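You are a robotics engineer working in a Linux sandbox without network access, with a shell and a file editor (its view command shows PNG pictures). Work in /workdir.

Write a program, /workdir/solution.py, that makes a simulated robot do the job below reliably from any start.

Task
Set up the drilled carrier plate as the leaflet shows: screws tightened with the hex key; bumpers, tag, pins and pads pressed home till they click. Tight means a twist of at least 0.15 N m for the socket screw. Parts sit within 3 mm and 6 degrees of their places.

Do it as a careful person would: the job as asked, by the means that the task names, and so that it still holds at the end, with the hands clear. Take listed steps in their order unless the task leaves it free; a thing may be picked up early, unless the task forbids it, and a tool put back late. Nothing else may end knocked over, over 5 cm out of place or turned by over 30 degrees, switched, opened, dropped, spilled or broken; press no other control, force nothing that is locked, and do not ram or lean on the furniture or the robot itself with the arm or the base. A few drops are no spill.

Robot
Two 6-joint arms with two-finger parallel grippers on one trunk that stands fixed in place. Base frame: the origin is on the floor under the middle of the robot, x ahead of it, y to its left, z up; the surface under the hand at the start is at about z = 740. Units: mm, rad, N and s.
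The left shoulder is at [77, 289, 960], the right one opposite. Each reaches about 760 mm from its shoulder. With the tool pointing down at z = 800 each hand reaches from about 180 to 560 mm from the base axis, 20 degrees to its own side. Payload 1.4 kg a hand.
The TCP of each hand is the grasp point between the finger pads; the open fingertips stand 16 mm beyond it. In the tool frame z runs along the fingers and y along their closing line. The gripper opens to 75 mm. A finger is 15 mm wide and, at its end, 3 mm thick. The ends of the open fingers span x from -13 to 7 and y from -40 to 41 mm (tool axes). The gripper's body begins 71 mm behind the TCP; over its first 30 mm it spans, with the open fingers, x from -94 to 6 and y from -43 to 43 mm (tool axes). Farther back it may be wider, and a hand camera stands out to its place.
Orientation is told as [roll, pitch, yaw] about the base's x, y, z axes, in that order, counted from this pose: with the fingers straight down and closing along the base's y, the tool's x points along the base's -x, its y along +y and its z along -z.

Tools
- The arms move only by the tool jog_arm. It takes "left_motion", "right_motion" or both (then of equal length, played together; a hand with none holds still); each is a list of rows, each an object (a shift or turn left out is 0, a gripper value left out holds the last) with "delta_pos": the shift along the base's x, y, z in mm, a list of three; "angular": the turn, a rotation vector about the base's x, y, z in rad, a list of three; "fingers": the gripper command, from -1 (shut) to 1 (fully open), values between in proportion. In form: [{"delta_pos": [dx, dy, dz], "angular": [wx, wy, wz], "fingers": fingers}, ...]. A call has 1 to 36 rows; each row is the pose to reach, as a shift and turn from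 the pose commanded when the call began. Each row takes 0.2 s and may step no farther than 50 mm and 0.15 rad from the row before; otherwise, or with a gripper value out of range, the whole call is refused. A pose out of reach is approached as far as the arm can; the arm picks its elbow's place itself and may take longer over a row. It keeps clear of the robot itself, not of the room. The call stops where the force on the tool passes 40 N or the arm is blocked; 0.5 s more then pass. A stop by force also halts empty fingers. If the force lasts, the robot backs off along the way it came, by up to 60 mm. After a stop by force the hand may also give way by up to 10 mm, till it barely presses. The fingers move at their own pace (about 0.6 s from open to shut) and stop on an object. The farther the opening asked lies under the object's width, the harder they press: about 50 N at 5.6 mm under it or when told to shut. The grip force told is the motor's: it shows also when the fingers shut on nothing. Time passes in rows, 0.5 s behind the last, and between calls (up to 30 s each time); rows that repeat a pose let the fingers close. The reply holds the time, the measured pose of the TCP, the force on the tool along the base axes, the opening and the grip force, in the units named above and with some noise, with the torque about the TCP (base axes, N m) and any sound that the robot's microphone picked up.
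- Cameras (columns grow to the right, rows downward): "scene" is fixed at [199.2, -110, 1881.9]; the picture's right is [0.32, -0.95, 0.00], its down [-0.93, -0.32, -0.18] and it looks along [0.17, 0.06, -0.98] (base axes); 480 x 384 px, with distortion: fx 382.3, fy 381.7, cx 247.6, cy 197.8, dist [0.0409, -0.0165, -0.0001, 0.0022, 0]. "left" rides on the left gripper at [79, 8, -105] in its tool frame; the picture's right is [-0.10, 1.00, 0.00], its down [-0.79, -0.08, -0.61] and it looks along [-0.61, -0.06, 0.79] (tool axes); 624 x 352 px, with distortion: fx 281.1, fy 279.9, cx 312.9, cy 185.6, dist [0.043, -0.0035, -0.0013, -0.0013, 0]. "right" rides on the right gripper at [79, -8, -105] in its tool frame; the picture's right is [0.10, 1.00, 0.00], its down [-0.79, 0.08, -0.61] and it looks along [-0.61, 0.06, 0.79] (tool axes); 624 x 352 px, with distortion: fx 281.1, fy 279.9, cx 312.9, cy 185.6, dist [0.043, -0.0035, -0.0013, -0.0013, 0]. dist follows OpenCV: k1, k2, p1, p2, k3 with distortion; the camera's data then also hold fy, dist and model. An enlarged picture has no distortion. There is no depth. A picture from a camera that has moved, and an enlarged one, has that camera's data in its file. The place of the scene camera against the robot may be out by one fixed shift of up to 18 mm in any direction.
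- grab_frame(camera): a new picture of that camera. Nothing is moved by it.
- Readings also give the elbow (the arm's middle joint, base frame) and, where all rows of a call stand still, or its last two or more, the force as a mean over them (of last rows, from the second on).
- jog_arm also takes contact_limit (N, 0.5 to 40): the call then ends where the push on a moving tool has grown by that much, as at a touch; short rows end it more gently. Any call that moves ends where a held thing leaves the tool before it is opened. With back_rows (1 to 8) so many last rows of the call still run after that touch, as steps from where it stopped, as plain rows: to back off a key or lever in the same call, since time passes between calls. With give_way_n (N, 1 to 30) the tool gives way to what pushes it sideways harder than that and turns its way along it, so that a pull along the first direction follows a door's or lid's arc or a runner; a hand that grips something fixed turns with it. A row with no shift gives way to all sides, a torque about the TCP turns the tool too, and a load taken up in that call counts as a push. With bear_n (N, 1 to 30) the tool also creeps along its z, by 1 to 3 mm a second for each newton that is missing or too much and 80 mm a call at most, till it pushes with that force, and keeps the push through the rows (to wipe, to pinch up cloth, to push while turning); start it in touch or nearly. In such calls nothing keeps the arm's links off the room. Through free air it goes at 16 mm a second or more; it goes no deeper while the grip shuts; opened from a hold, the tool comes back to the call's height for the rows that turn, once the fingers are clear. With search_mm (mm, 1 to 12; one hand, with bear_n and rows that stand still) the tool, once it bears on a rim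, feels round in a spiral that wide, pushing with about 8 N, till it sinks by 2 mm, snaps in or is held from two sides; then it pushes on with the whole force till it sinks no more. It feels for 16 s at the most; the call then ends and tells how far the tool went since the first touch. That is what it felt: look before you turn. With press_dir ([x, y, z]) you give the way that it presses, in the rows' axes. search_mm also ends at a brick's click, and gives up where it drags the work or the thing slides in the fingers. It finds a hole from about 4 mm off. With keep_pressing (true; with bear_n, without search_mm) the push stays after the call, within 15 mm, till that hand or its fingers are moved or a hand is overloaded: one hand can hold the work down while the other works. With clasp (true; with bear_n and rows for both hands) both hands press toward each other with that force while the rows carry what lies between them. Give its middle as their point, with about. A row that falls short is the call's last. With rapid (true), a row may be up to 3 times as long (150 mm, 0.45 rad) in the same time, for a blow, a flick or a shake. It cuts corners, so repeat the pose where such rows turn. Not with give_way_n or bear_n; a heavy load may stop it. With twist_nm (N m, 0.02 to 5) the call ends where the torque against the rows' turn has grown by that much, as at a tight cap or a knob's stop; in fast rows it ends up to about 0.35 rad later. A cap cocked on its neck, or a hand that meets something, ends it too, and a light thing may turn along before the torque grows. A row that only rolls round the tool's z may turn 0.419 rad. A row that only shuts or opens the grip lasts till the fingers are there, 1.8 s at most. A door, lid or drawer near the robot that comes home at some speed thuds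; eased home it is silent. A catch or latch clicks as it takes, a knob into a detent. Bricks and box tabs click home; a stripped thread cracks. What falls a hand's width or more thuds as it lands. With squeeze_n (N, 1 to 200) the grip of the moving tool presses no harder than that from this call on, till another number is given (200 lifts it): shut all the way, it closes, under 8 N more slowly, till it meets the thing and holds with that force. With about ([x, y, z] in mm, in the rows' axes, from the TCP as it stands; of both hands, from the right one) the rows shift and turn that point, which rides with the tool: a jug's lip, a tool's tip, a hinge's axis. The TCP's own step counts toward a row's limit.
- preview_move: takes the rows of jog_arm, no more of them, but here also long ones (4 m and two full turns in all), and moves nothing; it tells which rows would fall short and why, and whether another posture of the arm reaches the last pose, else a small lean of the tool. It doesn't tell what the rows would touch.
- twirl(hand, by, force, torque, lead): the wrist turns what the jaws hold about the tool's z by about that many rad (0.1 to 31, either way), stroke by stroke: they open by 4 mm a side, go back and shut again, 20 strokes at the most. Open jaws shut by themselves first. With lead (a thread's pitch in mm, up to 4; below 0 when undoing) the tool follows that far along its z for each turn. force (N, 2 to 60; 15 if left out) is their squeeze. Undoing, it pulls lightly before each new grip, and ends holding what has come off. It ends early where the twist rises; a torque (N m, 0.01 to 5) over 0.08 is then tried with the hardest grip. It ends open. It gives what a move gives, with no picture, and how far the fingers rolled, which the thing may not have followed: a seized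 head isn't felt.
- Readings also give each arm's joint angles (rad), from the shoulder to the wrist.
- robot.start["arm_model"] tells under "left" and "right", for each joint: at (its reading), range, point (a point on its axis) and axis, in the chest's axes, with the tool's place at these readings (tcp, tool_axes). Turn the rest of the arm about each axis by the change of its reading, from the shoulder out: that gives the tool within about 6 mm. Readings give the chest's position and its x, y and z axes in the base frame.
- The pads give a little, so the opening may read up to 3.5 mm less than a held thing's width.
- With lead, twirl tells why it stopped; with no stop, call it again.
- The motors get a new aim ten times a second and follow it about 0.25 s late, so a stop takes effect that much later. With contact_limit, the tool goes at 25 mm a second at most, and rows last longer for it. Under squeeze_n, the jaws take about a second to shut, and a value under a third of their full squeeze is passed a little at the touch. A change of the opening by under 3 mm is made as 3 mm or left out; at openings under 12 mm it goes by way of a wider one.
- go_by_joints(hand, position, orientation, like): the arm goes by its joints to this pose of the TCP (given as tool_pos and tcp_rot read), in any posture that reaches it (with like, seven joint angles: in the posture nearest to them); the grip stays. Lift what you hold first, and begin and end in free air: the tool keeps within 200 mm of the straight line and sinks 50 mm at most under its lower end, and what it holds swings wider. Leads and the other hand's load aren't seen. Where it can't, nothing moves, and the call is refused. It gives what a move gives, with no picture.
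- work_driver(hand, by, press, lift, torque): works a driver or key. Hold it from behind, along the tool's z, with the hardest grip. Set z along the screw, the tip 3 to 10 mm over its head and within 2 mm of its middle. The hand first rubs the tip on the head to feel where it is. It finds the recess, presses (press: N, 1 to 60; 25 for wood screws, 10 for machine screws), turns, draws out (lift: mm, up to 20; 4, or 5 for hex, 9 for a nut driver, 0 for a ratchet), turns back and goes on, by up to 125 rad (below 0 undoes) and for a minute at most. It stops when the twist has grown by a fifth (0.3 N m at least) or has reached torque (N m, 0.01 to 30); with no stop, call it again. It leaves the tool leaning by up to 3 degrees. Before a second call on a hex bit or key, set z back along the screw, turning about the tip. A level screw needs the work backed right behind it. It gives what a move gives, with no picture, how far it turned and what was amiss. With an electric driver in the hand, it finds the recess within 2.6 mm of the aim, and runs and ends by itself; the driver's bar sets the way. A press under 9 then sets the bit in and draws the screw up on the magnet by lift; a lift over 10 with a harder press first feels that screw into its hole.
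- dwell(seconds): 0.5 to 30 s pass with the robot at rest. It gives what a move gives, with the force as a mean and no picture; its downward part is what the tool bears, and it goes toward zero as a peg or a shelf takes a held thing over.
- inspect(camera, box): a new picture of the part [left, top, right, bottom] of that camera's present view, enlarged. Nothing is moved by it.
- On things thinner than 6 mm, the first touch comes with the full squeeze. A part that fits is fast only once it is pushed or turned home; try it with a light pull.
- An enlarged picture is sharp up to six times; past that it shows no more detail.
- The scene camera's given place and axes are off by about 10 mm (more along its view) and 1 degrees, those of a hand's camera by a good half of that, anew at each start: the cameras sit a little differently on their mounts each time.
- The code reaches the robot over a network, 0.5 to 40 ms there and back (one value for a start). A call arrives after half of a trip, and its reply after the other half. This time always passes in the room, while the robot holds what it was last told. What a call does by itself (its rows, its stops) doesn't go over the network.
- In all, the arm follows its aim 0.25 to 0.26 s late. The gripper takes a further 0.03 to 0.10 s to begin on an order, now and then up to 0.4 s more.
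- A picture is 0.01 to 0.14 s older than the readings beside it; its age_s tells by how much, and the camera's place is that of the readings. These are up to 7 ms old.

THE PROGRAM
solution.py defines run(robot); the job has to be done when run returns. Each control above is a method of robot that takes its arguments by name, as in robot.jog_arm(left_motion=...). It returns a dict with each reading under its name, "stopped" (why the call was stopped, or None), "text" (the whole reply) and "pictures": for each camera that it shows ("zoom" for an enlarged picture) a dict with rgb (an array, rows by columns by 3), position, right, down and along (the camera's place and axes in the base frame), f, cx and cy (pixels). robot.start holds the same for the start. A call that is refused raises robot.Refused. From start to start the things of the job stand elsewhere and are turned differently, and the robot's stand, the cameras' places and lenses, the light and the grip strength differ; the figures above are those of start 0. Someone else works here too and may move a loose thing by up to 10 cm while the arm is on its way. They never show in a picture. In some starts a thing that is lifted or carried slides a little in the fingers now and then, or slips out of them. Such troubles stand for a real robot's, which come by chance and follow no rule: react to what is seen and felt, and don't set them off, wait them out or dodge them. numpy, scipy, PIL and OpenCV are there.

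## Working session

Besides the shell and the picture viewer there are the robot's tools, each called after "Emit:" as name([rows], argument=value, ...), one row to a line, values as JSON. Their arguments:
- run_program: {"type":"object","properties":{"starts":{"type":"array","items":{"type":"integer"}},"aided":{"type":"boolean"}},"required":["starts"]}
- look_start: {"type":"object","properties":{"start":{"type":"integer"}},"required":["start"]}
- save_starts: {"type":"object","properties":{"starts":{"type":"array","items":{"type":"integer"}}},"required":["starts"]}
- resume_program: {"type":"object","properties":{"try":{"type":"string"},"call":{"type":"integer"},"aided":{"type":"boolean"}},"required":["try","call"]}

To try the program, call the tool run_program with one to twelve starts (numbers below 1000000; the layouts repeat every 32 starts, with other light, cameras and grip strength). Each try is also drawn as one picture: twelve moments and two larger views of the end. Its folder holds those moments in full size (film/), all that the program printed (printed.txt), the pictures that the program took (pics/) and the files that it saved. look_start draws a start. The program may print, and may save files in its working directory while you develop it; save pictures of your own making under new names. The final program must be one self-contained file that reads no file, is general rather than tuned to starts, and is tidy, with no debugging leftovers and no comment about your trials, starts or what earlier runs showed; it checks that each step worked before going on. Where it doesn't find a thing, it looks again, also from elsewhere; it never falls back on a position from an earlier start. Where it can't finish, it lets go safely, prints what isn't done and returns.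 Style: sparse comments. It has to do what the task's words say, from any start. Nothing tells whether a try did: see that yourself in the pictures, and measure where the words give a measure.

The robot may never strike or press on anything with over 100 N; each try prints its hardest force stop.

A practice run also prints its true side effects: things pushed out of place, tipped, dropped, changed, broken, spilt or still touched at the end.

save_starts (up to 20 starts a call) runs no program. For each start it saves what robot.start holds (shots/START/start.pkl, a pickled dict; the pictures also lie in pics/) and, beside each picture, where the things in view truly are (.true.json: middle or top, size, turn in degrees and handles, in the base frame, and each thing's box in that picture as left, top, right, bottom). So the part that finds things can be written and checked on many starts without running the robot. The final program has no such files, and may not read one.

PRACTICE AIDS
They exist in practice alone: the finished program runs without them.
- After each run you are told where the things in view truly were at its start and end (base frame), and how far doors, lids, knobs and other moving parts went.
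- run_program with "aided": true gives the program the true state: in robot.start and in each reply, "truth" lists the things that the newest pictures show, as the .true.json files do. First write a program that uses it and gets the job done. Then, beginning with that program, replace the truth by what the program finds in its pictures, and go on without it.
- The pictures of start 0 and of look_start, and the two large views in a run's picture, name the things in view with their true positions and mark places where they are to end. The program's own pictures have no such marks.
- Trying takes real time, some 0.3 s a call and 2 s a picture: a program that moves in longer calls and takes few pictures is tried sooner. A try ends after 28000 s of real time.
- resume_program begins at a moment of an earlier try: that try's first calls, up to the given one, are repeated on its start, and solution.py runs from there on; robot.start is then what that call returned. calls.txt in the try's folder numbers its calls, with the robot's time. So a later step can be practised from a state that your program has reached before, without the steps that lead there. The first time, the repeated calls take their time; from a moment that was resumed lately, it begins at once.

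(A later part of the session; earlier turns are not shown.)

```bash
cd /workdir; cat src/c_vision.py src/d_arm.py
```

```text
# ---------------------------------------------------------------- pictures and model fitting

def ramp(x, zero, one):
    return np.clip((x - zero) / (one - zero), 0, 1)


def make_colours():
    """How well each tone fits each colour. A tone is log red/green, log blue/green and log green, counted from the bench's."""
    u, v, light = (np.indices(TONE_COUNT).reshape(3, -1).T * TONE_STEP + TONE_LOW).T
    grey = ramp(v - u, 0.15, 0.4) * ramp(u, -0.7, -0.58) * ramp(v, 0, 0.1)
    return {'wood': ramp(np.hypot(u, v), 0.22, 0.12) * ramp(light, -1.1, -0.8),
            'green': ramp(-u - 1.5 * np.maximum(v, 0), 0.35, 0.7),
            'blue': ramp(v, 0.5, 0.62) * ramp(u, -0.5, -0.62),
            'red': ramp(u, 0.5, 0.75) * ramp(v, -0.25, -0.1),
            'orange': ramp(u, 0.16, 0.27) * ramp(v, -0.1, -0.26),
            'brass': ramp(v, -0.22, -0.42) * ramp(abs(u + 0.05), 0.37, 0.27),
            'black': ramp(light - 0.5 * (v - u), -0.7, -1.0) * ramp(abs(u + 0.15), 0.55, 0.4) * ramp(v, -0.3, -0.15),
            'steel': grey * ramp(light, -1.0, -0.75) * (1 - 0.55 * ramp(light, 0.25, 0.45)),
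            'pale': grey * ramp(light, -0.7, -0.4)}


TONE_LOW, TONE_STEP, TONE_COUNT = np.float32([-1.2, -0.9, -2.0]), np.float32([0.05, 0.05, 0.085]), (44, 40, 34)
COLOURS = make_colours()


def tones(rgb, wood):
    mix = np.float32([[1, -1, 0], [0, -1, 1], [0, 1, 0]])
    cells = cv2.transform(cv2.log(rgb + 3), np.c_[mix, -mix @ wood - TONE_LOW] / TONE_STEP[:, None]) + 0.5
    u, v, light = (np.uint16(cells[..., i].clip(0, count - 1)) for i, count in enumerate(TONE_COUNT))
    return (u * TONE_COUNT[1] + v) * TONE_COUNT[2] + light


def find_wood(views):
    """The log colour of the bench in one camera's pictures."""
    logs = np.log(np.vstack([view.blurred(1)[::5, ::5].reshape(-1, 3) for view in views]) + 3)
    wood = np.array([0.15, 0, -0.27])
    for _ in range(2):
        off = logs - wood
        wood = np.median(logs[norm(off - off[:, 1:2], axis=1) < 0.13], axis=0)
    return np.float32(wood)


class View:
    """One picture, freed of distortion; camera axes are right, down, along."""

    def __init__(self, pic):
        self.rgb = np.ascontiguousarray(pic['rgb'])
        self.size = np.array(self.rgb.shape[1::-1])
        K = np.array([[pic['f'], 0, pic['cx'] - 0.5], [0, pic.get('fy', pic['f']), pic['cy'] - 0.5], [0, 0, 1]])
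        self.lens = K, np.array(pic.get('dist', np.zeros(5)), float)
        if self.lens[1].any():
            K = cv2.getOptimalNewCameraMatrix(*self.lens, self.size, 0)[0]
            where = cv2.initUndistortRectifyMap(*self.lens, None, K, self.size, cv2.CV_32FC2)
            self.rgb = cv2.remap(self.rgb, *where, cv2.INTER_CUBIC, borderMode=cv2.BORDER_REPLICATE)
        self.f, self.c = np.diag(K)[:2], K[:2, 2]
        self.told = frame(Rotation.from_matrix(np.c_[pic['right'], pic['down'], pic['along']]).as_matrix(), pic['position'])

    @functools.lru_cache(7)
    def blurred(self, step):
        return cv2.GaussianBlur(self.rgb.astype(np.float32), (0, 0), 0.6 * step)

    def tones(self):
        return tones(self.blurred(1), self.arm.wood)

    def project(self, P):
        return P[..., :2] / np.maximum(P[..., 2:], 1) * self.f + self.c

    def rays(self, uv):
        x = (np.asarray(uv, float) - self.c) / self.f
        return np.concatenate([x, np.ones_like(x[..., :1])], -1)

    def on_level(self, uv, z):
        d = self.rays(uv) @ self.pose[:3, :3].T
        return self.pose[:3, 3] + d * ((z - self.pose[2, 3]) / np.minimum(d[..., 2], -0.05))[..., None]

    def outline(self, shape, M, margin=0):
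        """Which pixels the shape covers."""
        mask = np.zeros(self.size[::-1], np.uint8)
        for hull in shape.hulls:
            P = apply(inv(self.pose) @ M, hull)
            near, far = P[P[:, 2] <= 12], P[P[:, 2] > 12]
            if len(far):
                cuts = near[:, None] + (far - near[:, None]) * ((12 - near[:, None, 2:]) / (far[:, 2:] - near[:, None, 2:]))
                uv = self.project(np.vstack([far, cuts.reshape(-1, 3)]))
                cv2.fillConvexPoly(mask, cv2.convexHull(np.int32(uv * 4)), 1, shift=2)
        grow = int(min(40, margin * self.f[0] / max(norm(apply(M, shape.middle) - self.pose[:3, 3]), 60) + 0.5))
        return cv2.dilate(mask, np.ones((2 * grow + 1,) * 2, np.uint8)) > 0

    def inside(self, uv, margin=0):
        return ((uv >= margin) & (uv <= self.size - 1 - margin)).all(-1)

    def sample(self, uv, step=1):
        flat = uv.reshape(len(uv), -1, 2).astype(np.float32)
        got = cv2.remap(self.blurred(step), flat, None, cv2.INTER_LINEAR, borderMode=cv2.BORDER_REPLICATE)
        return got.reshape(*uv.shape[:-1], 3)


def visible_edges(shape, M, view, C, blockers):
    """Edge samples of the shape at M that the camera at C can see; blockers are (shape, pose, margin)."""
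    rows = shape.edges(apply(inv(M), C[:3, 3]))
    P = apply(inv(C) @ M, rows[:, :3])
    rows = rows[(P[:, 2] > 20) & view.inside(view.project(P), 4)]
    for other, N, grow in [(shape, M, -0.35), *blockers]:
        if len(rows):
            rows = rows[~other.hides(apply(inv(N), C[:3, 3]), apply(inv(N) @ M, rows[:, :3]), grow)]
    return rows


def find_edges(rows, M, view, C, pivot, spread, colour):
    """For each sample: the strongest picture edges across it, and how its image moves with a twist about the pivot."""
    W = inv(C) @ M
    P = apply(W, rows[:, :3])
    uv = view.project(P)
    along = view.project(P + 0.05 * rows[:, 3:6] @ W[:3, :3].T) - uv
    across = unit(along)[:, ::-1] * (1, -1)
    slope = np.stack([((view.project(P + 0.05 * e) - uv) * across).sum(1) / 0.05 for e in (inv(C) @ pivot)[:3, :3].T], 1)
    J = np.c_[slope, np.cross(apply(inv(pivot) @ M, rows[:, :3]), slope)]
    scale = view.f[0] / P[:, 2]
    reach = np.clip(2.5 * np.percentile(np.sqrt(((J @ spread) * J).sum(1)), 80), 3, 90)
    step = 1 if reach < 17 else 2 if reach < 40 else 4
    s = np.arange(-int(reach / step) - 3, int(reach / step) + 4) * step
    side = np.array([-1, 0, 1]) * np.clip(0.45 * np.median(scale), step, 3 * step)
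    grid = uv[:, None, None] + s[:, None, None] * across[:, None, None] + side[:, None] * unit(along)[:, None, None]
    line = view.sample(grid, step).mean(2)
    change = line[:, 2:] - line[:, :-2]
    g = norm(change, axis=2) / np.sqrt(3)
    g = np.where(rows[:, 10:11] * change.sum(2) > 0, 0, g)
    a, b, c = g[:, :-2], g[:, 1:-1], g[:, 2:]
    where = s[2:-2] + step * np.clip(0.5 * (a - c) / np.minimum(a - 2 * b + c, -1e-6), -0.5, 0.5)
    strength = np.where((b > a) & (b >= c), b * b / (b * b + 30), 0)
    if colour:
        like = COLOURS[colour].take(tones(line, view.arm.wood))
        outward = ((view.project(P + 0.05 * rows[:, 6:9] @ W[:3, :3].T) - uv) * across).sum(1)[:, None]
        inner, outer = np.where(outward > 0, like[:, :-4], like[:, 4:]), np.where(outward > 0, like[:, 4:], like[:, :-4])
        strength = strength * np.where(rows[:, 6:9].any(1)[:, None], (0.55 + 0.45 * inner) * (1 - 0.45 * outer), 1)
    best = np.argsort(-strength, axis=1)[:, :5]
    blur = np.hypot(0.45 * step, 0.17 * scale)
    return J, np.take_along_axis(where, best, 1), np.take_along_axis(strength, best, 1), rows[:, 9], blur


class Fit:
    def __init__(self, pose, cov, score, count):
        self.pose, self.cov, self.score, self.count = pose, cov, score, count


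def fit(shape, M, shots, sigma, pivot=None, blockers=(), search=True, colour=None):
    """Fit the pose M to the shots, a list of (view, camera pose); sigma is its doubt as a twist in the pivot frame."""
    pivot = M if pivot is None else pivot
    prior = np.diag(np.square(sigma)) if np.ndim(sigma) == 1 else sigma
    firm = np.linalg.inv(prior)
    rng = np.random.default_rng(0)
    x, spread = np.zeros(6), prior
    for stage in range(0 if search else 1, 3):
        now = pivot @ twist(x) @ inv(pivot) @ M
        found = [find_edges(rows, now, view, C, pivot @ shift(x[:3]), spread, colour) for view, C in shots
                 for rows in [visible_edges(shape, now, view, C, blockers(view) if blockers else ())] if len(rows) > 3]
        if not found:
            return Fit(M, prior, 0.0, 0)
        J, where, strength, weight, blur = (np.concatenate(a) for a in zip(*found))
        dx = np.zeros(6)
        if stage == 0:
            k = rng.permutation(len(J))[:260]
            for _ in range(6):
                tries = dx + rng.standard_normal((200, 6)) @ np.linalg.cholesky(spread).T
                tries[0] = dx
                width = np.hypot(blur[k], 0.3 * np.sqrt(((J[k] @ spread) * J[k]).sum(1)))
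                miss = ((tries @ J[k].T)[:, :, None] - where[k]).astype(np.float32) / width[:, None].astype(np.float32)
                gain = (np.maximum(1 - miss * miss / 5, 0) ** 2 * strength[k].astype(np.float32)).max(2) @ weight[k]
                cost = 0.5 * ((tries @ firm) * tries).sum(1) - 60 * gain / max(weight[k].sum(), 40)
                elite = tries[np.argsort(cost)[:16]]
                dx = elite[:6].mean(0)
                spread = 0.8 * np.cov(elite.T) + 0.1 * spread
        for widen in (2.5, 1.8, 1.3, 1, 1) if stage < 2 else (1.3, 1, 1):
            miss = where - (J @ dx)[:, None]
            like = strength * np.exp(-0.5 * (miss / (1.6 * widen * blur[:, None])) ** 2)
            pick = like.argmax(1)[:, None]
            miss, like = np.take_along_axis(miss, pick, 1)[:, 0], np.take_along_axis(like, pick, 1)[:, 0]
            w = 0.3 * weight * like / blur ** 2
            cov = np.linalg.inv((J.T * w) @ J + firm)
            dx = dx + cov @ ((J.T * w) @ miss - firm @ (x + dx))
        x = np.r_[x[:3] + dx[:3], rotvec(rot(dx[3:]) @ rot(x[3:]))]
        spread = 4 * cov
    return Fit(pivot @ twist(x) @ inv(pivot) @ M, cov, float(like @ weight / weight.sum()), len(J))



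# ---------------------------------------------------------------- arms

class Trouble(Exception):
    """A step did not work."""


BASES = {'left': np.array([60.0, 300, 960]), 'right': np.array([60.0, -300, 960])}
UPPER_ARM, FOREARM, FOREARM_RISE = 264.0, np.hypot(245, 60), np.arctan2(60, 245)
JOINT_LOW = np.array([-2.0, -1.536, -1.12, -3.107, -1.536, -2.06])
JOINT_HIGH = np.array([2.0, 2.059, 1.483, -0.035, 1.536, 2.06])
JOINT_AXES = (2, 1, 1, 1, 0, 2)
STIFFNESS = np.array([80.0, 80, 80, 10, 10, 10])
FRICTION_LAG = np.array([2.5, 5, 5, 6, 3, 2.5]) / 1000
LINK_MASSES = ((1.47, (0, 0, 132)), (0.98, (122, 0, 54)), (0.47, (0, 0, -55)), (0.4, (0, 0, -5)), (0.6, (0, 0, -80)))
FLANGE = frame(DOWN, (-44, 0, -166.3))
# Doubt of the reading errors: joint offsets, flex under gravity, twist of the base, twist of the tool.
ERROR_DOUBT = np.r_[[0.04] * 6, [0.004] * 4, 5, 5, 6, 0.012, 0.012, 0.002, 1.5, 1.5, 1.5, 0.01, 0.01, 0.01]


def links(q):
    frames = [frame(rz(q[0]))]
    for R, p in ((ry(q[1]), (20, 0, 0)), (ry(q[2]), (0, 0, 264)), (ry(q[3]), (245, 0, 60)), (rx(q[4]), (0, 0, -74)),
                 (rz(q[5]), (0, 0, 0))):
        frames.append(frames[-1] @ frame(R, p))
    return frames


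def forward(q):
    return links(q)[-1] @ FLANGE


def backward(M):
    """Joint angles for one tool pose or a stack of them, counted from the arm's base."""
    x, z = M[..., :3, 0], M[..., :3, 2]
    w = M[..., :3, 3] - 166.3 * z - 44 * x
    yaw = np.arctan2(w[..., 1], w[..., 0])
    out = np.stack([np.cos(yaw), np.sin(yaw), 0 * yaw], -1)
    side = np.arcsin(np.clip(z[..., 1] * out[..., 0] - z[..., 0] * out[..., 1], -1, 1))
    tilt = np.arctan2((z * out).sum(-1), -z[..., 2])
    r, h = np.hypot(w[..., 0], w[..., 1]) - 20 - 74 * np.sin(tilt), w[..., 2] + 74 * np.cos(tilt)
    d = np.hypot(r, h)
    shoulder = np.pi / 2 - np.arctan2(h, r) - np.arccos(np.clip((UPPER_ARM ** 2 + d * d - FOREARM ** 2) / (2 * UPPER_ARM * d), -1, 1))
    elbow = np.pi / 2 + FOREARM_RISE - np.arccos(np.clip((UPPER_ARM ** 2 + FOREARM ** 2 - d * d) / (2 * UPPER_ARM * FOREARM), -1, 1))
    ahead = out * np.cos(tilt)[..., None] + EZ * np.sin(tilt)[..., None]
    roll = np.arctan2(-(M[..., :3, 1] * ahead).sum(-1), -(x * ahead).sum(-1))
    return np.stack([yaw, shoulder, elbow, -tilt - shoulder - elbow, side, roll], -1)


def joint_slack(q):
    return np.minimum(q - JOINT_LOW, JOINT_HIGH - q).min(-1)


def joint_torques(q, point, force, torque=(0, 0, 0), upto=6):
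    return np.array([(np.cross(point - F[:3, 3], force) / 1000 + torque) @ F[:3, a] * (j < upto)
                     for j, (F, a) in enumerate(zip(links(q), JOINT_AXES))])


def gravity_torques(q):
    frames = links(q)
    moment, mass, torques = np.zeros(3), 0.0, []
    for j in range(5, 0, -1):
        m, p = LINK_MASSES[j - 1]
        moment, mass = moment + m * apply(frames[j], p), mass + m
        lever, axis = moment - mass * frames[j][:3, 3], frames[j][:3, JOINT_AXES[j]]
        torques.append(9.81e-3 * (lever[0] * axis[1] - lever[1] * axis[0]))
    return np.array(torques[:0:-1])


def between(A, B, s):
    return frame(rot(s * rotvec(B[:3, :3] @ A[:3, :3].T)) @ A[:3, :3], (1 - s) * A[:3, 3] + s * B[:3, 3])


def gap(A, B):
    return norm(A[:3, 3] - B[:3, 3]), norm(rotvec(A[:3, :3] @ B[:3, :3].T))


class Link:
    """The robot, with its latest readings."""

    def __init__(self, robot):
        self.robot, self.reply, self.heard = robot, robot.start, ''

    def call(self, name, **arguments):
        try:
            reply = getattr(self.robot, name)(**arguments)
        except self.robot.Refused as refusal:
            raise Trouble(f'{name} was refused: {refusal}')
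        if 'left_tool_pos' in reply:
            self.reply = reply
        self.heard += reply['text'].lower()
        return reply


class Arm:
    """One arm. Poses are true ones in the base frame; joint angles are as the motors read them."""

    def __init__(self, link, name):
        self.link, self.name, self.base = link, name, BASES[name]
        self.mirror = np.array([1, np.sign(self.base[1]), 1])
        self.sent = self.reading()
        self.first = View(link.reply['pictures'][name])
        self.eye = self.mount = inv(self.sent) @ self.first.told
        self.errors, self.local = np.zeros(len(ERROR_DOUBT)), np.eye(4)
        self.goal, self.bias = self.joints(), np.zeros(6)
        self.sightings = []
        self.held = self.grip = self.span = self.wood = None

    def reading(self):
        reply = self.link.reply
        return frame(Rotation.from_euler('xyz', reply[self.name + '_tcp_rot']).as_matrix() @ DOWN, reply[self.name + '_tool_pos'])

    def joints(self):
        return backward(shift(-self.base) @ self.reading())

    def width(self):
        return self.link.reply[self.name + '_grip_width']

    def hand(self):
        return make_hand(round(self.width() * 2) / 2)

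    def model(self, q, errors, torques=None):
        flex = errors[6:10] * (gravity_torques(q) if torques is None else torques)
        return shift(self.base) @ twist(errors[10:16]) @ forward(q + errors[:6] + np.r_[0, flex, 0]) @ twist(errors[16:])

    def pose(self, q=None):
        return self.local @ self.model(self.joints() if q is None else q, self.errors)

    def rough(self, M):
        """Joint angles for a pose or a stack of poses, leaving out the flex."""
        root = self.local @ shift(self.base) @ twist(self.errors[10:16])
        return backward(inv(root) @ M @ inv(twist(self.errors[16:]))) - self.errors[:6]

    def solve(self, M):
        q = rough = self.rough(M)
        for _ in range(2):
            q = rough - np.r_[0, self.errors[6:10] * gravity_torques(q), 0]
        return q

    def aimed(self, radius, z, bearing, tilt, roll=0.0):
        return frame(rz(bearing) @ ry(-tilt) @ rz(roll) @ DOWN, self.base * (1, 1, 0) + rz(bearing) @ (radius, 0, z))

    def play(self, joints, width=None, **options):
        for start in range(0, len(joints), 36):
            poses = [shift(self.base) @ forward(q) for q in joints[start:start + 36]]
            rows = [{'delta_pos': (M[:3, 3] - self.sent[:3, 3]).tolist(),
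                     'angular': rotvec(M[:3, :3] @ self.sent[:3, :3].T).tolist()} for M in poses]
            if width is not None:
                rows[0]['fingers'] = float(np.clip(width / 37.5 - 1, -1, 1))
            reply = self.link.call('jog_arm', **{self.name + '_motion': rows}, **options)
            self.sent = poses[-1]
            if reply['stopped']:
                self.resync()
                raise Trouble(reply['stopped'])

    def resync(self):
        self.sent, self.goal, self.bias = self.reading(), self.joints(), np.zeros(6)

    def glide(self, path, step=35.0, turn=0.12, rest=1, width=None, **options):
        """Command the joints along a path, easing in and out."""
        path = np.array([backward(shift(-self.base) @ self.sent), *path])
        fine = np.vstack([path[:1]] + [np.linspace(a, b, int(abs(b - a).max() / 0.1) + 2)[1:] for a, b in zip(path, path[1:])])
        poses = [forward(q) for q in fine]
        cost = [max(d / step, a / turn, abs(j).max() / (1.5 * turn), 1e-6)
                for (d, a), j in zip(map(gap, poses, poses[1:]), np.diff(fine, axis=0))]
        along = np.r_[0, np.cumsum(cost)]
        pace = np.ones(1)
        while pace.sum() < along[-1]:
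            count = np.arange(len(pace) + 1)
            pace = np.minimum(1, 0.4 * (1 + np.minimum(count, count[::-1])))
        marks = np.cumsum(pace) / pace.sum() * along[-1]
        rows = np.stack([np.interp(marks, along, column) for column in fine.T], 1)
        self.play([*rows, *[rows[-1]] * rest], width, **options)

    def follow(self, path, **options):
        lag = FRICTION_LAG * np.tanh((path[-1] - (path[-2] if len(path) > 1 else self.goal)) / 0.004)
        self.bias = lag * 0.8
        self.glide([q + self.bias for q in path], **options)
        self.goal = path[-1]

    def line(self, M, step=20.0, **options):
        start = self.pose(self.goal)
        distance, turn = gap(start, M)
        count = int(max(distance / 10, turn / 0.06)) + 1
        path = [self.solve(between(start, M, (i + 1) / count)) for i in range(count)]
        if joint_slack(np.array(path)).min() < 0:
            raise Trouble('a straight move leaves the reach of the arm')
        self.follow(path, step=step, **options)

    def settle(self, M, tolerance=0.5, point=(0, 0, 0), tries=6):
        """Trim the command until this point of the tool stands where pose M puts it."""
        goal = self.solve(M)
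        moved = abs(goal - self.goal).max() > 0.012
        self.goal = goal
        for attempt in range(tries):
            now = self.pose()
            miss = (apply(now, point) - apply(M, point)) * (1, 1, 0.6)
            if norm(miss) < tolerance and gap(now, M)[1] < 0.012 * max(1, 2 * tolerance):
                return True
            if attempt or not moved:
                self.bias = np.clip(self.bias + 0.6 * (goal - self.joints()), -0.06, 0.06)
            self.glide([goal + self.bias], step=10)
        return False

    def bear(self, M, force, point, torque=(0, 0, 0), step=15.0, **options):
        """Aim at pose M and add the joint offsets that make this point of the tool push with the force."""
        self.goal = self.solve(M)
        push = joint_torques(self.goal, apply(forward(self.goal), point), force, np.array(torque)) / STIFFNESS
        aim = np.clip(self.goal + self.bias + push, JOINT_LOW + 0.02, JOINT_HIGH - 0.02)
        self.glide([aim], step=step, turn=0.08, **options)

    def fingers(self, width, squeeze=200):
        self.play([backward(shift(-self.base) @ self.sent)], width, squeeze_n=squeeze)

    def look(self, points=None, least=104):
        """A picture, enlarged to the given points of the room if any."""
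        if points is None:
            view = View(self.link.call('grab_frame', camera=self.name)['pictures'][self.name])
        else:
            seen = apply(inv(self.pose() @ self.eye), points)
            seen = np.c_[(seen[:, :2] / np.maximum(seen[:, 2:], 10)).clip(-1.3, 1.3), np.ones(len(seen))]
            uv = cv2.projectPoints(seen, np.zeros(3), np.zeros(3), *self.first.lens)[0][:, 0].clip(0, self.first.size)
            size = self.first.size * min(1, max(least / self.first.size[0], (np.ptp(uv, axis=0) / self.first.size).max()))
            corner = ((uv.min(0) + uv.max(0) - size) / 2).clip(0, self.first.size - size)
            view = View(self.link.call('inspect', camera=self.name, box=[int(v) for v in (*corner, *(corner + size))])['pictures']['zoom'])
        view.joints = backward(shift(-self.base) @ view.told @ inv(self.mount))
        view.arm, view.hand = self, self.hand()
        self.place(view)
        return view

    def place(self, view):
        view.tool = self.pose(view.joints)
        view.pose = view.tool @ self.eye

    def find_fingers(self):
        """Measure where the camera sits on the gripper, from the fingers in its picture."""
        view, hand = self.look(), self.hand()
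        rough = max((fit(hand, shift(self.mount[:3, 2] * d), [(view, self.mount)], [5, 5, 5, 0.01, 0.01, 0.01], self.mount)
                     for d in (-12, 0, 12)), key=lambda f: f.score)
        if rough.score < 0.65:
            return False
        self.eye = inv(rough.pose) @ self.mount
        shots = [(self.look(apply(self.pose(), box(-5, 5, y - 8, y + 8, -28, 22))), self.mount) for y in (-40, 40)]
        fine = fit(hand, rough.pose, shots + [(view, self.mount)], [1.5, 1.5, 1.5, 0.008, 0.008, 0.008], search=False)
        self.eye = inv(fine.pose) @ self.mount
        return fine.score > 0.62

    def viewing(self, spot, R, distance, ray=(0, -0.25, 1)):
        """The tool pose of orientation R from which the camera sees the spot along this ray."""
        camera = frame(R) @ self.eye
        return frame(R, spot - camera[:3, 3] - distance * camera[:3, :3] @ unit(ray))

    def add_sighting(self, view, found, pivot):
        doubt = 3 * found.cov + np.diag(np.square([0.4, 0.4, 0.4, 0.003, 0.003, 0.003]))
        self.sightings.append((view.joints, gravity_torques(view.joints), inv(view.pose) @ found.pose @ pivot, inv(pivot),
                               np.linalg.inv(np.linalg.cholesky(doubt))))

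    def misfit(self, errors, plate):
        misses = []
        for q, torques, seen, pivot, weight in self.sightings:
            D = pivot @ inv(plate) @ self.model(q, errors, torques) @ self.eye @ seen
            miss = weight @ np.r_[D[:3, 3], (D - D.T)[(2, 0, 1), (1, 2, 0)] / 2]
            misses.append(miss / (1 + miss @ miss / 30) ** 0.25 if len(self.sightings) > 3 else miss)
        return np.concatenate(misses + [errors / ERROR_DOUBT])


def calibrate(arms, plate, fixed=False):
    """Fit the arms' reading errors, and unless fixed the plate's place, to all sightings of the plate."""
    count = len(ERROR_DOUBT)

    def moved(x):
        return plate if fixed else plate @ frame(rz(x[-1]), (x[-3], x[-2], 0))

    def misfit(x):
        return np.concatenate([arm.misfit(x[i * count:(i + 1) * count], moved(x)) for i, arm in enumerate(arms)] + [x[-3:] / 50])

    scale = np.r_[np.tile(ERROR_DOUBT, len(arms)), 10, 10, 0.03]
    x = least_squares(misfit, np.r_[np.concatenate([arm.errors for arm in arms]), 0, 0, 0], x_scale=scale, max_nfev=5).x
    for i, arm in enumerate(arms):
        arm.errors, arm.local = x[i * count:(i + 1) * count], np.eye(4)
    return moved(x)
```

```bash
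cd /workdir; cat src/e_plate.py src/f_world.py
```

```text
# ---------------------------------------------------------------- finding the plate

TABLE = 740.0
PLATE_TOP = TABLE + PLATE_HEIGHT


def level(M, z):
    return frame(rz(heading(M[:3, 0])), (M[0, 3], M[1, 3], z))


def own_hand(view):
    return [(view.hand, view.tool, 2)]


def plate_pivot(view, plate):
    """The middle of the part of the plate that the view shows."""
    rows = visible_edges(PLATE, plate, view, view.pose, own_hand(view))
    return shift(rows[:, :3].mean(0)) if len(rows) > 120 else None


def fit_plate(view, plate, doubts):
    found = None
    for mm, rad in doubts:
        pivot = plate_pivot(view, plate)
        if pivot is None:
            return None
        found = fit(PLATE, plate, [(view, view.pose)], [mm] * 3 + [rad] * 3, plate @ pivot, own_hand)
        found.view, found.pivot, plate = view, pivot, found.pose
    return found if found.score > 0.5 and found.count > 120 else None


def find_plate(views):
    """Look for the red stripe, and fit the plate beside it."""
    guesses = []
    for view in views:
        r, g, b = view.blurred(1).transpose(2, 0, 1) + 3
        _, labels, stats, _ = cv2.connectedComponentsWithStats(np.uint8((g < 0.55 * r) & (b < 0.55 * r) & (b > 0.65 * g) & (r > 25)))
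        for i in np.flatnonzero(stats[:, 4] > 60)[1:]:
            P = view.on_level(np.argwhere(labels == i)[:, ::-1], PLATE_TOP)
            middle, size, turn = cv2.minAreaRect(np.float32(P[:, :2]))
            if 120 < max(size) < 270 and min(size) < 22:
                doubt = abs(max(size) - 200) + norm(view.pose[:2, 3] - middle) / 10
                guesses.append((doubt, view, middle, np.radians(turn + 90 * (size[0] > size[1]))))
    fits = [fit_plate(view, frame(rz(yaw + flip), (*middle, PLATE_TOP)) @ shift(82, 0, 0), ((12, 0.045), (4, 0.02)))
            for _, view, middle, yaw in sorted(guesses, key=lambda guess: guess[0])[:4] for flip in (0, np.pi)]
    return max(filter(None, fits), key=lambda found: found.score * min(found.count, 500), default=None)


def learn_arms(arms, views):
    """Calibrate the arms on all views that show the plate, and return the plate's pose."""
    plate = None
    for arm in arms:
        own = [view for view in views if view.arm is arm]
        first = find_plate(own)
        if first is None:
            raise Trouble(f'the {arm.name} camera does not find the plate')
        arm.add_sighting(first.view, first, first.pivot)
        plate = calibrate(arms, level(first.pose, PLATE_TOP) if plate is None else plate)
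        for view in sorted(own, key=lambda view: norm(view.joints - first.view.joints))[1:]:
            arm.place(view)
            found = fit_plate(view, plate, ((7, 0.025), (2, 0.01)))
            if found:
                arm.add_sighting(view, found, found.pivot)
                plate = calibrate([arm], plate, fixed=arm is not arms[0])
    plate = calibrate(arms, plate)
    for view in views:
        view.arm.place(view)
    return plate

# ---------------------------------------------------------------- finding the things

class Thing:
    def __init__(self, kind, pose, fill=1.0, edges=1.0):
        self.kind, self.pose, self.shape = kind, pose, kind.shape
        self.home, self.fill, self.edges = False, fill, edges

    def middle(self):
        return apply(self.pose, self.shape.middle)


def placed(kind, x):
    """Rotations and origins for rows of x: the middle's place, the yaw and the tilt."""
    R = Rotation.from_euler('ZY', x[:, 3:]).as_matrix()
    return R, x[:, :3] - R @ kind.shape.middle


def pose_of(kind, x):
    R, origin = placed(kind, x[None])
    return frame(R[0], origin[0])


class Guess:
    def __init__(self, kind, chosen, gain, area, x):
        self.kind, self.chosen, self.gain, self.area, self.x, self.pose = kind, chosen, gain, area, x, pose_of(kind, x)


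class Evidence:
    """For one colour, how much each pixel of the views speaks for (+) or against (-) a thing of that colour."""

    def __init__(self, world, views, colour, known):
        self.views, self.maps, self.lenses = views, [], []
        taken = np.max([COLOURS[name] for name in (colour, 'black', 'green', 'orange', 'brass', 'red')], axis=0)
        table = np.int8(100 * (COLOURS[colour] + taken - 1)) | 1
        for view in views:
            votes = table.take(view.tones)
            if colour == 'steel':
                votes[(votes > 0) & (cv2.morphologyEx(np.uint8(votes > -50), cv2.MORPH_OPEN, np.ones((5, 5), np.uint8)) == 0)] = -1
            votes[world.blind(view, colour, known)] = 0
            self.maps.append(np.pad(votes, 1))
            K = np.array([[view.f[0], 0, view.c[0] + 1.5], [0, view.f[1], view.c[1] + 1.5], [0, 0, 1]])
            self.lenses.append(np.float32(K @ inv(view.pose)[:3]))

    def read(self, i, P):
        lens, votes = self.lenses[i], self.maps[i]
        u, v, depth = lens[:, :3] @ np.float32(P).reshape(-1, 3).T + lens[:, 3:]
        depth = np.maximum(depth, 1)
        u, v = np.int32((u / depth).clip(0, votes.shape[1] - 1)), np.int32((v / depth).clip(0, votes.shape[0] - 1))
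        return votes.take(v * votes.shape[1] + u).reshape(P.shape[:-1]) * np.float32(0.01)

    def mean(self, P):
        votes = np.array([self.read(i, P) for i in range(len(self.views))])
        return votes.sum(0) / ((votes != 0).sum(0) + 0.5)

    def rate(self, kind, x, chosen):
        """The area of outline that speaks for each guess, and the area that can be judged at all."""
        R, origin = placed(kind, x)
        middles, normals = kind.painted.skin
        P = np.float32(middles @ R.transpose(0, 2, 1) + origin[:, None])
        gain, area = np.zeros((2, len(x)))
        for i in chosen:
            ray = self.views[i].pose[:3, 3] - x[:, :3]
            facing = np.maximum((unit(ray)[:, None] @ R)[:, 0] @ normals.T, 0) * np.minimum(1, 350 / norm(ray, axis=1))[:, None] ** 2
            votes = self.read(i, P)
            gain, area = gain + (facing * votes).sum(1), area + (facing * (votes != 0)).sum(1)
        return gain, area

    def near(self, point, most=9):
        around = point + box(-12, 12, -12, 12, 0, 20)
        worth = [np.mean(self.read(i, around) != 0) / norm(view.pose[:3, 3] - point) for i, view in enumerate(self.views)]
        return [i for i in np.argsort(worth)[::-1][:most] if worth[i] > 0]

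    def search(self, kind, x, spread, chosen, rounds=6, count=50):
        rng, spread = np.random.default_rng(0), np.array(spread, float)
        for _ in range(rounds):
            tries = x + spread * rng.standard_normal((count, 5))
            tries[0] = x
            gain, area = self.rate(kind, tries, chosen)
            order = np.argsort(-gain)
            x = tries[order[0]]
            off = tries[order[:7]] - x
            off[:, 3] = wrap(off[:, 3])
            spread = np.minimum(spread, 0.7 * np.sqrt(np.mean(off ** 2, axis=0)) + 0.25 * spread)
        return gain[order[0]], area[order[0]], x

    def explain(self, thing):
        for view, votes in zip(self.views, self.maps):
            votes[np.pad(view.outline(thing.shape, thing.pose, 2), 1) & (votes > 0)] = 0


class World:
    """What is known to stand on the bench."""

    def __init__(self, plate, views):
        self.plate, self.things, self.bench = plate, [], None
        grid = np.mgrid[100:1100:10, -900:900:10, TABLE:TABLE + 1].transpose(1, 2, 3, 0)[:, :, 0]
        wood = np.uint8(Evidence(self, views, 'wood', []).mean(grid) > 0.2)
        _, labels, stats, _ = cv2.connectedComponentsWithStats(cv2.morphologyEx(wood, cv2.MORPH_OPEN, np.ones((3, 3), np.uint8)))
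        top = apply(inv(plate), grid[np.isin(labels, 1 + np.flatnonzero(stats[1:, 4] > 300))])
        low, high = np.percentile(top, (0.2, 99.8), axis=0)
        self.bench = Thing(Kind('bench', 'wood', 1, Shape().add_solid(box(low[0] - 5, high[0] + 5, low[1] - 5, high[1] + 5, -1, 0))),
                           level(plate, TABLE))
        for kind in (LEAFLET, TRAY, RACK, BLOCK):
            self.things += self.find_fixture(views, kind)

    def grid(self, step):
        low, high = self.bench.kind.corners.min(0), self.bench.kind.corners.max(0)
        return apply(self.bench.pose, np.mgrid[low[0]:high[0]:step, low[1]:high[1]:step, 0:1].transpose(1, 2, 3, 0)[:, :, 0])

    def all(self, *kinds):
        return [thing for thing in self.things if thing.kind in kinds]

    def floor(self, P):
        z = np.full(P.shape[:-1], TABLE)
        for shape, pose, top in [(PLATE, self.plate, PLATE_TOP)] + [(thing.shape, thing.pose, TABLE + thing.kind.height - (thing.kind is TRAY))
                                                                    for thing in self.all(TRAY, RACK, BLOCK)]:
            z[(abs(apply(inv(pose), P)[..., :2]) < shape.hulls[0].max(0)[:2]).all(-1)] = top
        return z

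    def over_hole(self, kind, point):
        holes = [apply(thing.pose, (x, y, 0)) for thing in self.all(RACK) for x, y, _ in RACK_HOLES]
        return any(norm((hole - point)[:2]) < 18 for hole in (holes if kind is not KEY else [thing.middle() for thing in self.all(BLOCK)]))

    def blind(self, view, colour, known):
        """The pixels that say nothing about a loose thing of this colour."""
        mask = view.outline(view.hand, view.tool, 1.5)
        if self.bench and colour != 'red':
            mask |= ~view.outline(self.bench.shape, self.bench.pose)
        if colour in ('steel', 'pale', 'red', 'wood'):
            mask |= view.outline(PLATE, self.plate, 4)
        for thing in known:
            if thing.kind in (LEAFLET, KEY) or thing.kind.colour in (colour, 'black' * (colour == 'steel')):
                mask |= view.outline(thing.shape, thing.pose, 6 if thing.kind is LEAFLET else 2.5)
        return mask

    def blockers(self, *without):
        """A function that lists what may hide an edge in a view."""
        solid = [(PLATE, self.plate, -0.3)] + [(thing.shape, thing.pose, -0.3 if thing.kind in (TRAY, RACK, BLOCK) else 0.5)
                                               for thing in self.things if thing not in without]
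        return lambda view: own_hand(view) + solid

    def refine(self, kind, pose, views, doubt, free=False):
        """Fit a resting thing's edges to the views; the doubt is that of its place on the floor."""
        middle = apply(pose, kind.shape.middle)
        turn = 1e-3 if kind.round and abs(pose[2, 2]) > 0.999 else 0.1
        sigma = [doubt] * 3 + [0.15] * 3 if free else [doubt, doubt, 0.05, 1e-3, 1e-3, turn]
        return fit(kind.shape, pose, [(view, view.pose) for view in views], sigma, shift(middle), self.blockers(), colour=kind.colour)

    def find_fixture(self, views, kind):
        evidence, spots = Evidence(self, views, kind.colour, self.things), self.grid(22).reshape(-1, 3)
        z = TABLE + kind.height / 2
        spots = spots[np.argsort(-evidence.mean(spots * (1, 1, 0) + (0, 0, min(z, TABLE + 30))))[:len(spots) // 5]]
        x = np.c_[spots[:, :2], np.tile((z, heading(self.plate[:3, 0]), 0), (len(spots), 1))]
        x = x[np.argmax(evidence.rate(kind, x, range(0, len(views), 2))[0])]
        gain, area, x = evidence.search(kind, x, (15, 15, 0, 0.25, 0), range(len(views)), 8)
        if gain < 0.35 * area or area < 2000:
            return []
        chosen = [views[i] for i in evidence.near(x[:3] * (1, 1, 0) + (-70 * (kind is LEAFLET), 0, TABLE), 8)]
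        rough = max((self.refine(kind, pose_of(kind, x) @ shift(back, 0, 0), chosen, 12 if back else 5)
                     for back in ((20, 40, 60) if kind is LEAFLET else (0,))), key=lambda found: found.score)
        return [Thing(kind, self.refine(kind, rough.pose, chosen, 2).pose)]

    def guesses(self, evidence, kind, seed):
        """The ways in which such a thing may rest near the seed, by the colours."""
        chosen, options = evidence.near(seed), []
        floors = np.unique(self.floor(seed + box(-9, 9, -9, 9, 0, 0)))
        for tilt in kind.rests:
            lift = -((kind.corners - kind.shape.middle) @ ry(tilt)[2]).min()
            for z in floors if tilt or not kind.stub or not self.over_hole(kind, seed) else [floors.max() - kind.stub]:
                turn = 0 if kind.round and np.sin(tilt) < 0.01 else 2
                reach = 6 + 0.3 * kind.height * np.sin(tilt)
                found = evidence.search(kind, np.r_[seed[:2], z + lift, 0, tilt], (reach, reach, 0, turn, 0), chosen, 4, 30 + 50 * turn)
                for flip in np.arange(0, 6, np.pi / (2 if kind is GUIDE else 1))[:4 if turn else 1] if found[0] > 0.05 * found[1] else ():
                    options.append(Guess(kind, chosen, *evidence.search(kind, found[2] + (0, 0, 0, flip, 0), (3, 3, 0, 0.1 * turn, 0), chosen, 4, 30)))
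        best = max(options, key=lambda guess: guess.gain, default=None)
        if best and kind.stub > 12 and kind is not KEY and best.gain < 0.7 * best.area:
            options.append(Guess(kind, chosen, *evidence.search(kind, np.r_[best.x[:4], 0.9], (8, 8, 6, 2, 0.5), chosen, 9, 150)))
        return options

    def judge(self, evidence, guesses):
        """The guess whose edges and colours fit best."""
        top = max([guess.gain for guess in guesses], default=0)
        rivals = sorted((guess for guess in guesses if guess.gain > max(0.62 * top, 0.2 * guess.area)), key=lambda guess: -guess.gain)[:6]
        for guess in rivals:
            usual = guess.x[4] in guess.kind.rests
            found = self.refine(guess.kind, guess.pose, [evidence.views[i] for i in guess.chosen[:4]], 2.5, not usual)
            guess.pose, guess.edges = found.pose, found.score
            guess.worth = (0.1 + found.score) * np.sqrt(guess.gain) * (1 if guess.x[4] == guess.kind.rests[0] else 0.93 if usual else 0.85)
        return max(rivals, key=lambda guess: guess.worth, default=None)

    def detect(self, views, kinds, known, around=None, reach=np.inf):
        """The things of these kinds, all of one colour, that the views show apart from the known ones."""
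        evidence, grid = Evidence(self, views, kinds[0].colour, known), self.grid(4)
        inside = np.ones(grid.shape[:2], bool) if around is None else norm(grid[..., :2] - around[:2], axis=2) < reach
        grid[inside, 2] = self.floor(grid[inside])
        heights = (8, 57) if KEY in kinds else (5, 16)
        heat = np.full(inside.shape, -1, np.float32)
        heat[inside] = np.max([evidence.mean(grid[inside] + (0, 0, z)) for z in heights], axis=0)
        heat = cv2.GaussianBlur(heat, (0, 0), 0.7)
        found, doubtful = [], []

        def wanted(kind):
            return sum(thing.kind is kind for thing in known + found) < kind.count

        def accept(guess, least):
            kind = guess.kind
            enough = guess.area > 0.1 * min(len(views), 3) * norm(kind.painted.skin[1], axis=1).sum()
            if wanted(kind) and enough and evidence.rate(kind, guess.x[None], guess.chosen)[0][0] > least * guess.area:
                found.append(Thing(kind, guess.pose, guess.gain / guess.area, guess.edges))
                evidence.explain(found[-1])
                return True

        for _ in range(6 * sum(kind.count for kind in kinds) + 4):
            peak = np.unravel_index(np.argmax(heat), heat.shape)
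            if heat[peak] < 0 or not any(map(wanted, kinds)):
                break
            heat[norm(grid[..., :2] - grid[peak][:2], axis=2) < 22] = -1
            if evidence.mean(grid[peak] + np.outer(heights, EZ)).max() > 0:
                best = self.judge(evidence, [guess for kind in filter(wanted, kinds) for guess in self.guesses(evidence, kind, grid[peak])])
                if best and not (best.edges > 0.3 and accept(best, 0.62)):
                    doubtful.append(best)
        for guess in sorted(doubtful, key=lambda guess: -guess.worth):
            accept(guess, 0.3)
        return found

    def coverage(self, view, P):
        uv = view.project(apply(inv(view.pose), P))
        shown = view.inside(uv, 8)
        shown[shown] = ~view.outline(view.hand, view.tool, 3)[tuple(np.int32(uv[shown]).T[::-1])]
        for thing in self.all(LEAFLET, BLOCK):
            shown &= ~thing.shape.hides(apply(inv(thing.pose), view.pose[:3, 3]), apply(inv(thing.pose), P), 5)
        return shown * np.minimum(1.5, (330 / norm(P - view.pose[:3, 3], axis=1)) ** 2)

    def missing(self):
        return [kind for kind in (KEY, *PARTS) for _ in range(kind.count - len(self.all(kind)))]

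    def find_missing(self, views, kinds=(KEY, *PARTS)):
        for colour in ('red', 'orange', 'green', 'brass', 'black', 'steel'):
            missing = [kind for kind in kinds if kind.colour == colour and len(self.all(kind)) < kind.count]
            if missing:
                self.things += self.detect(views, missing, self.things)
```

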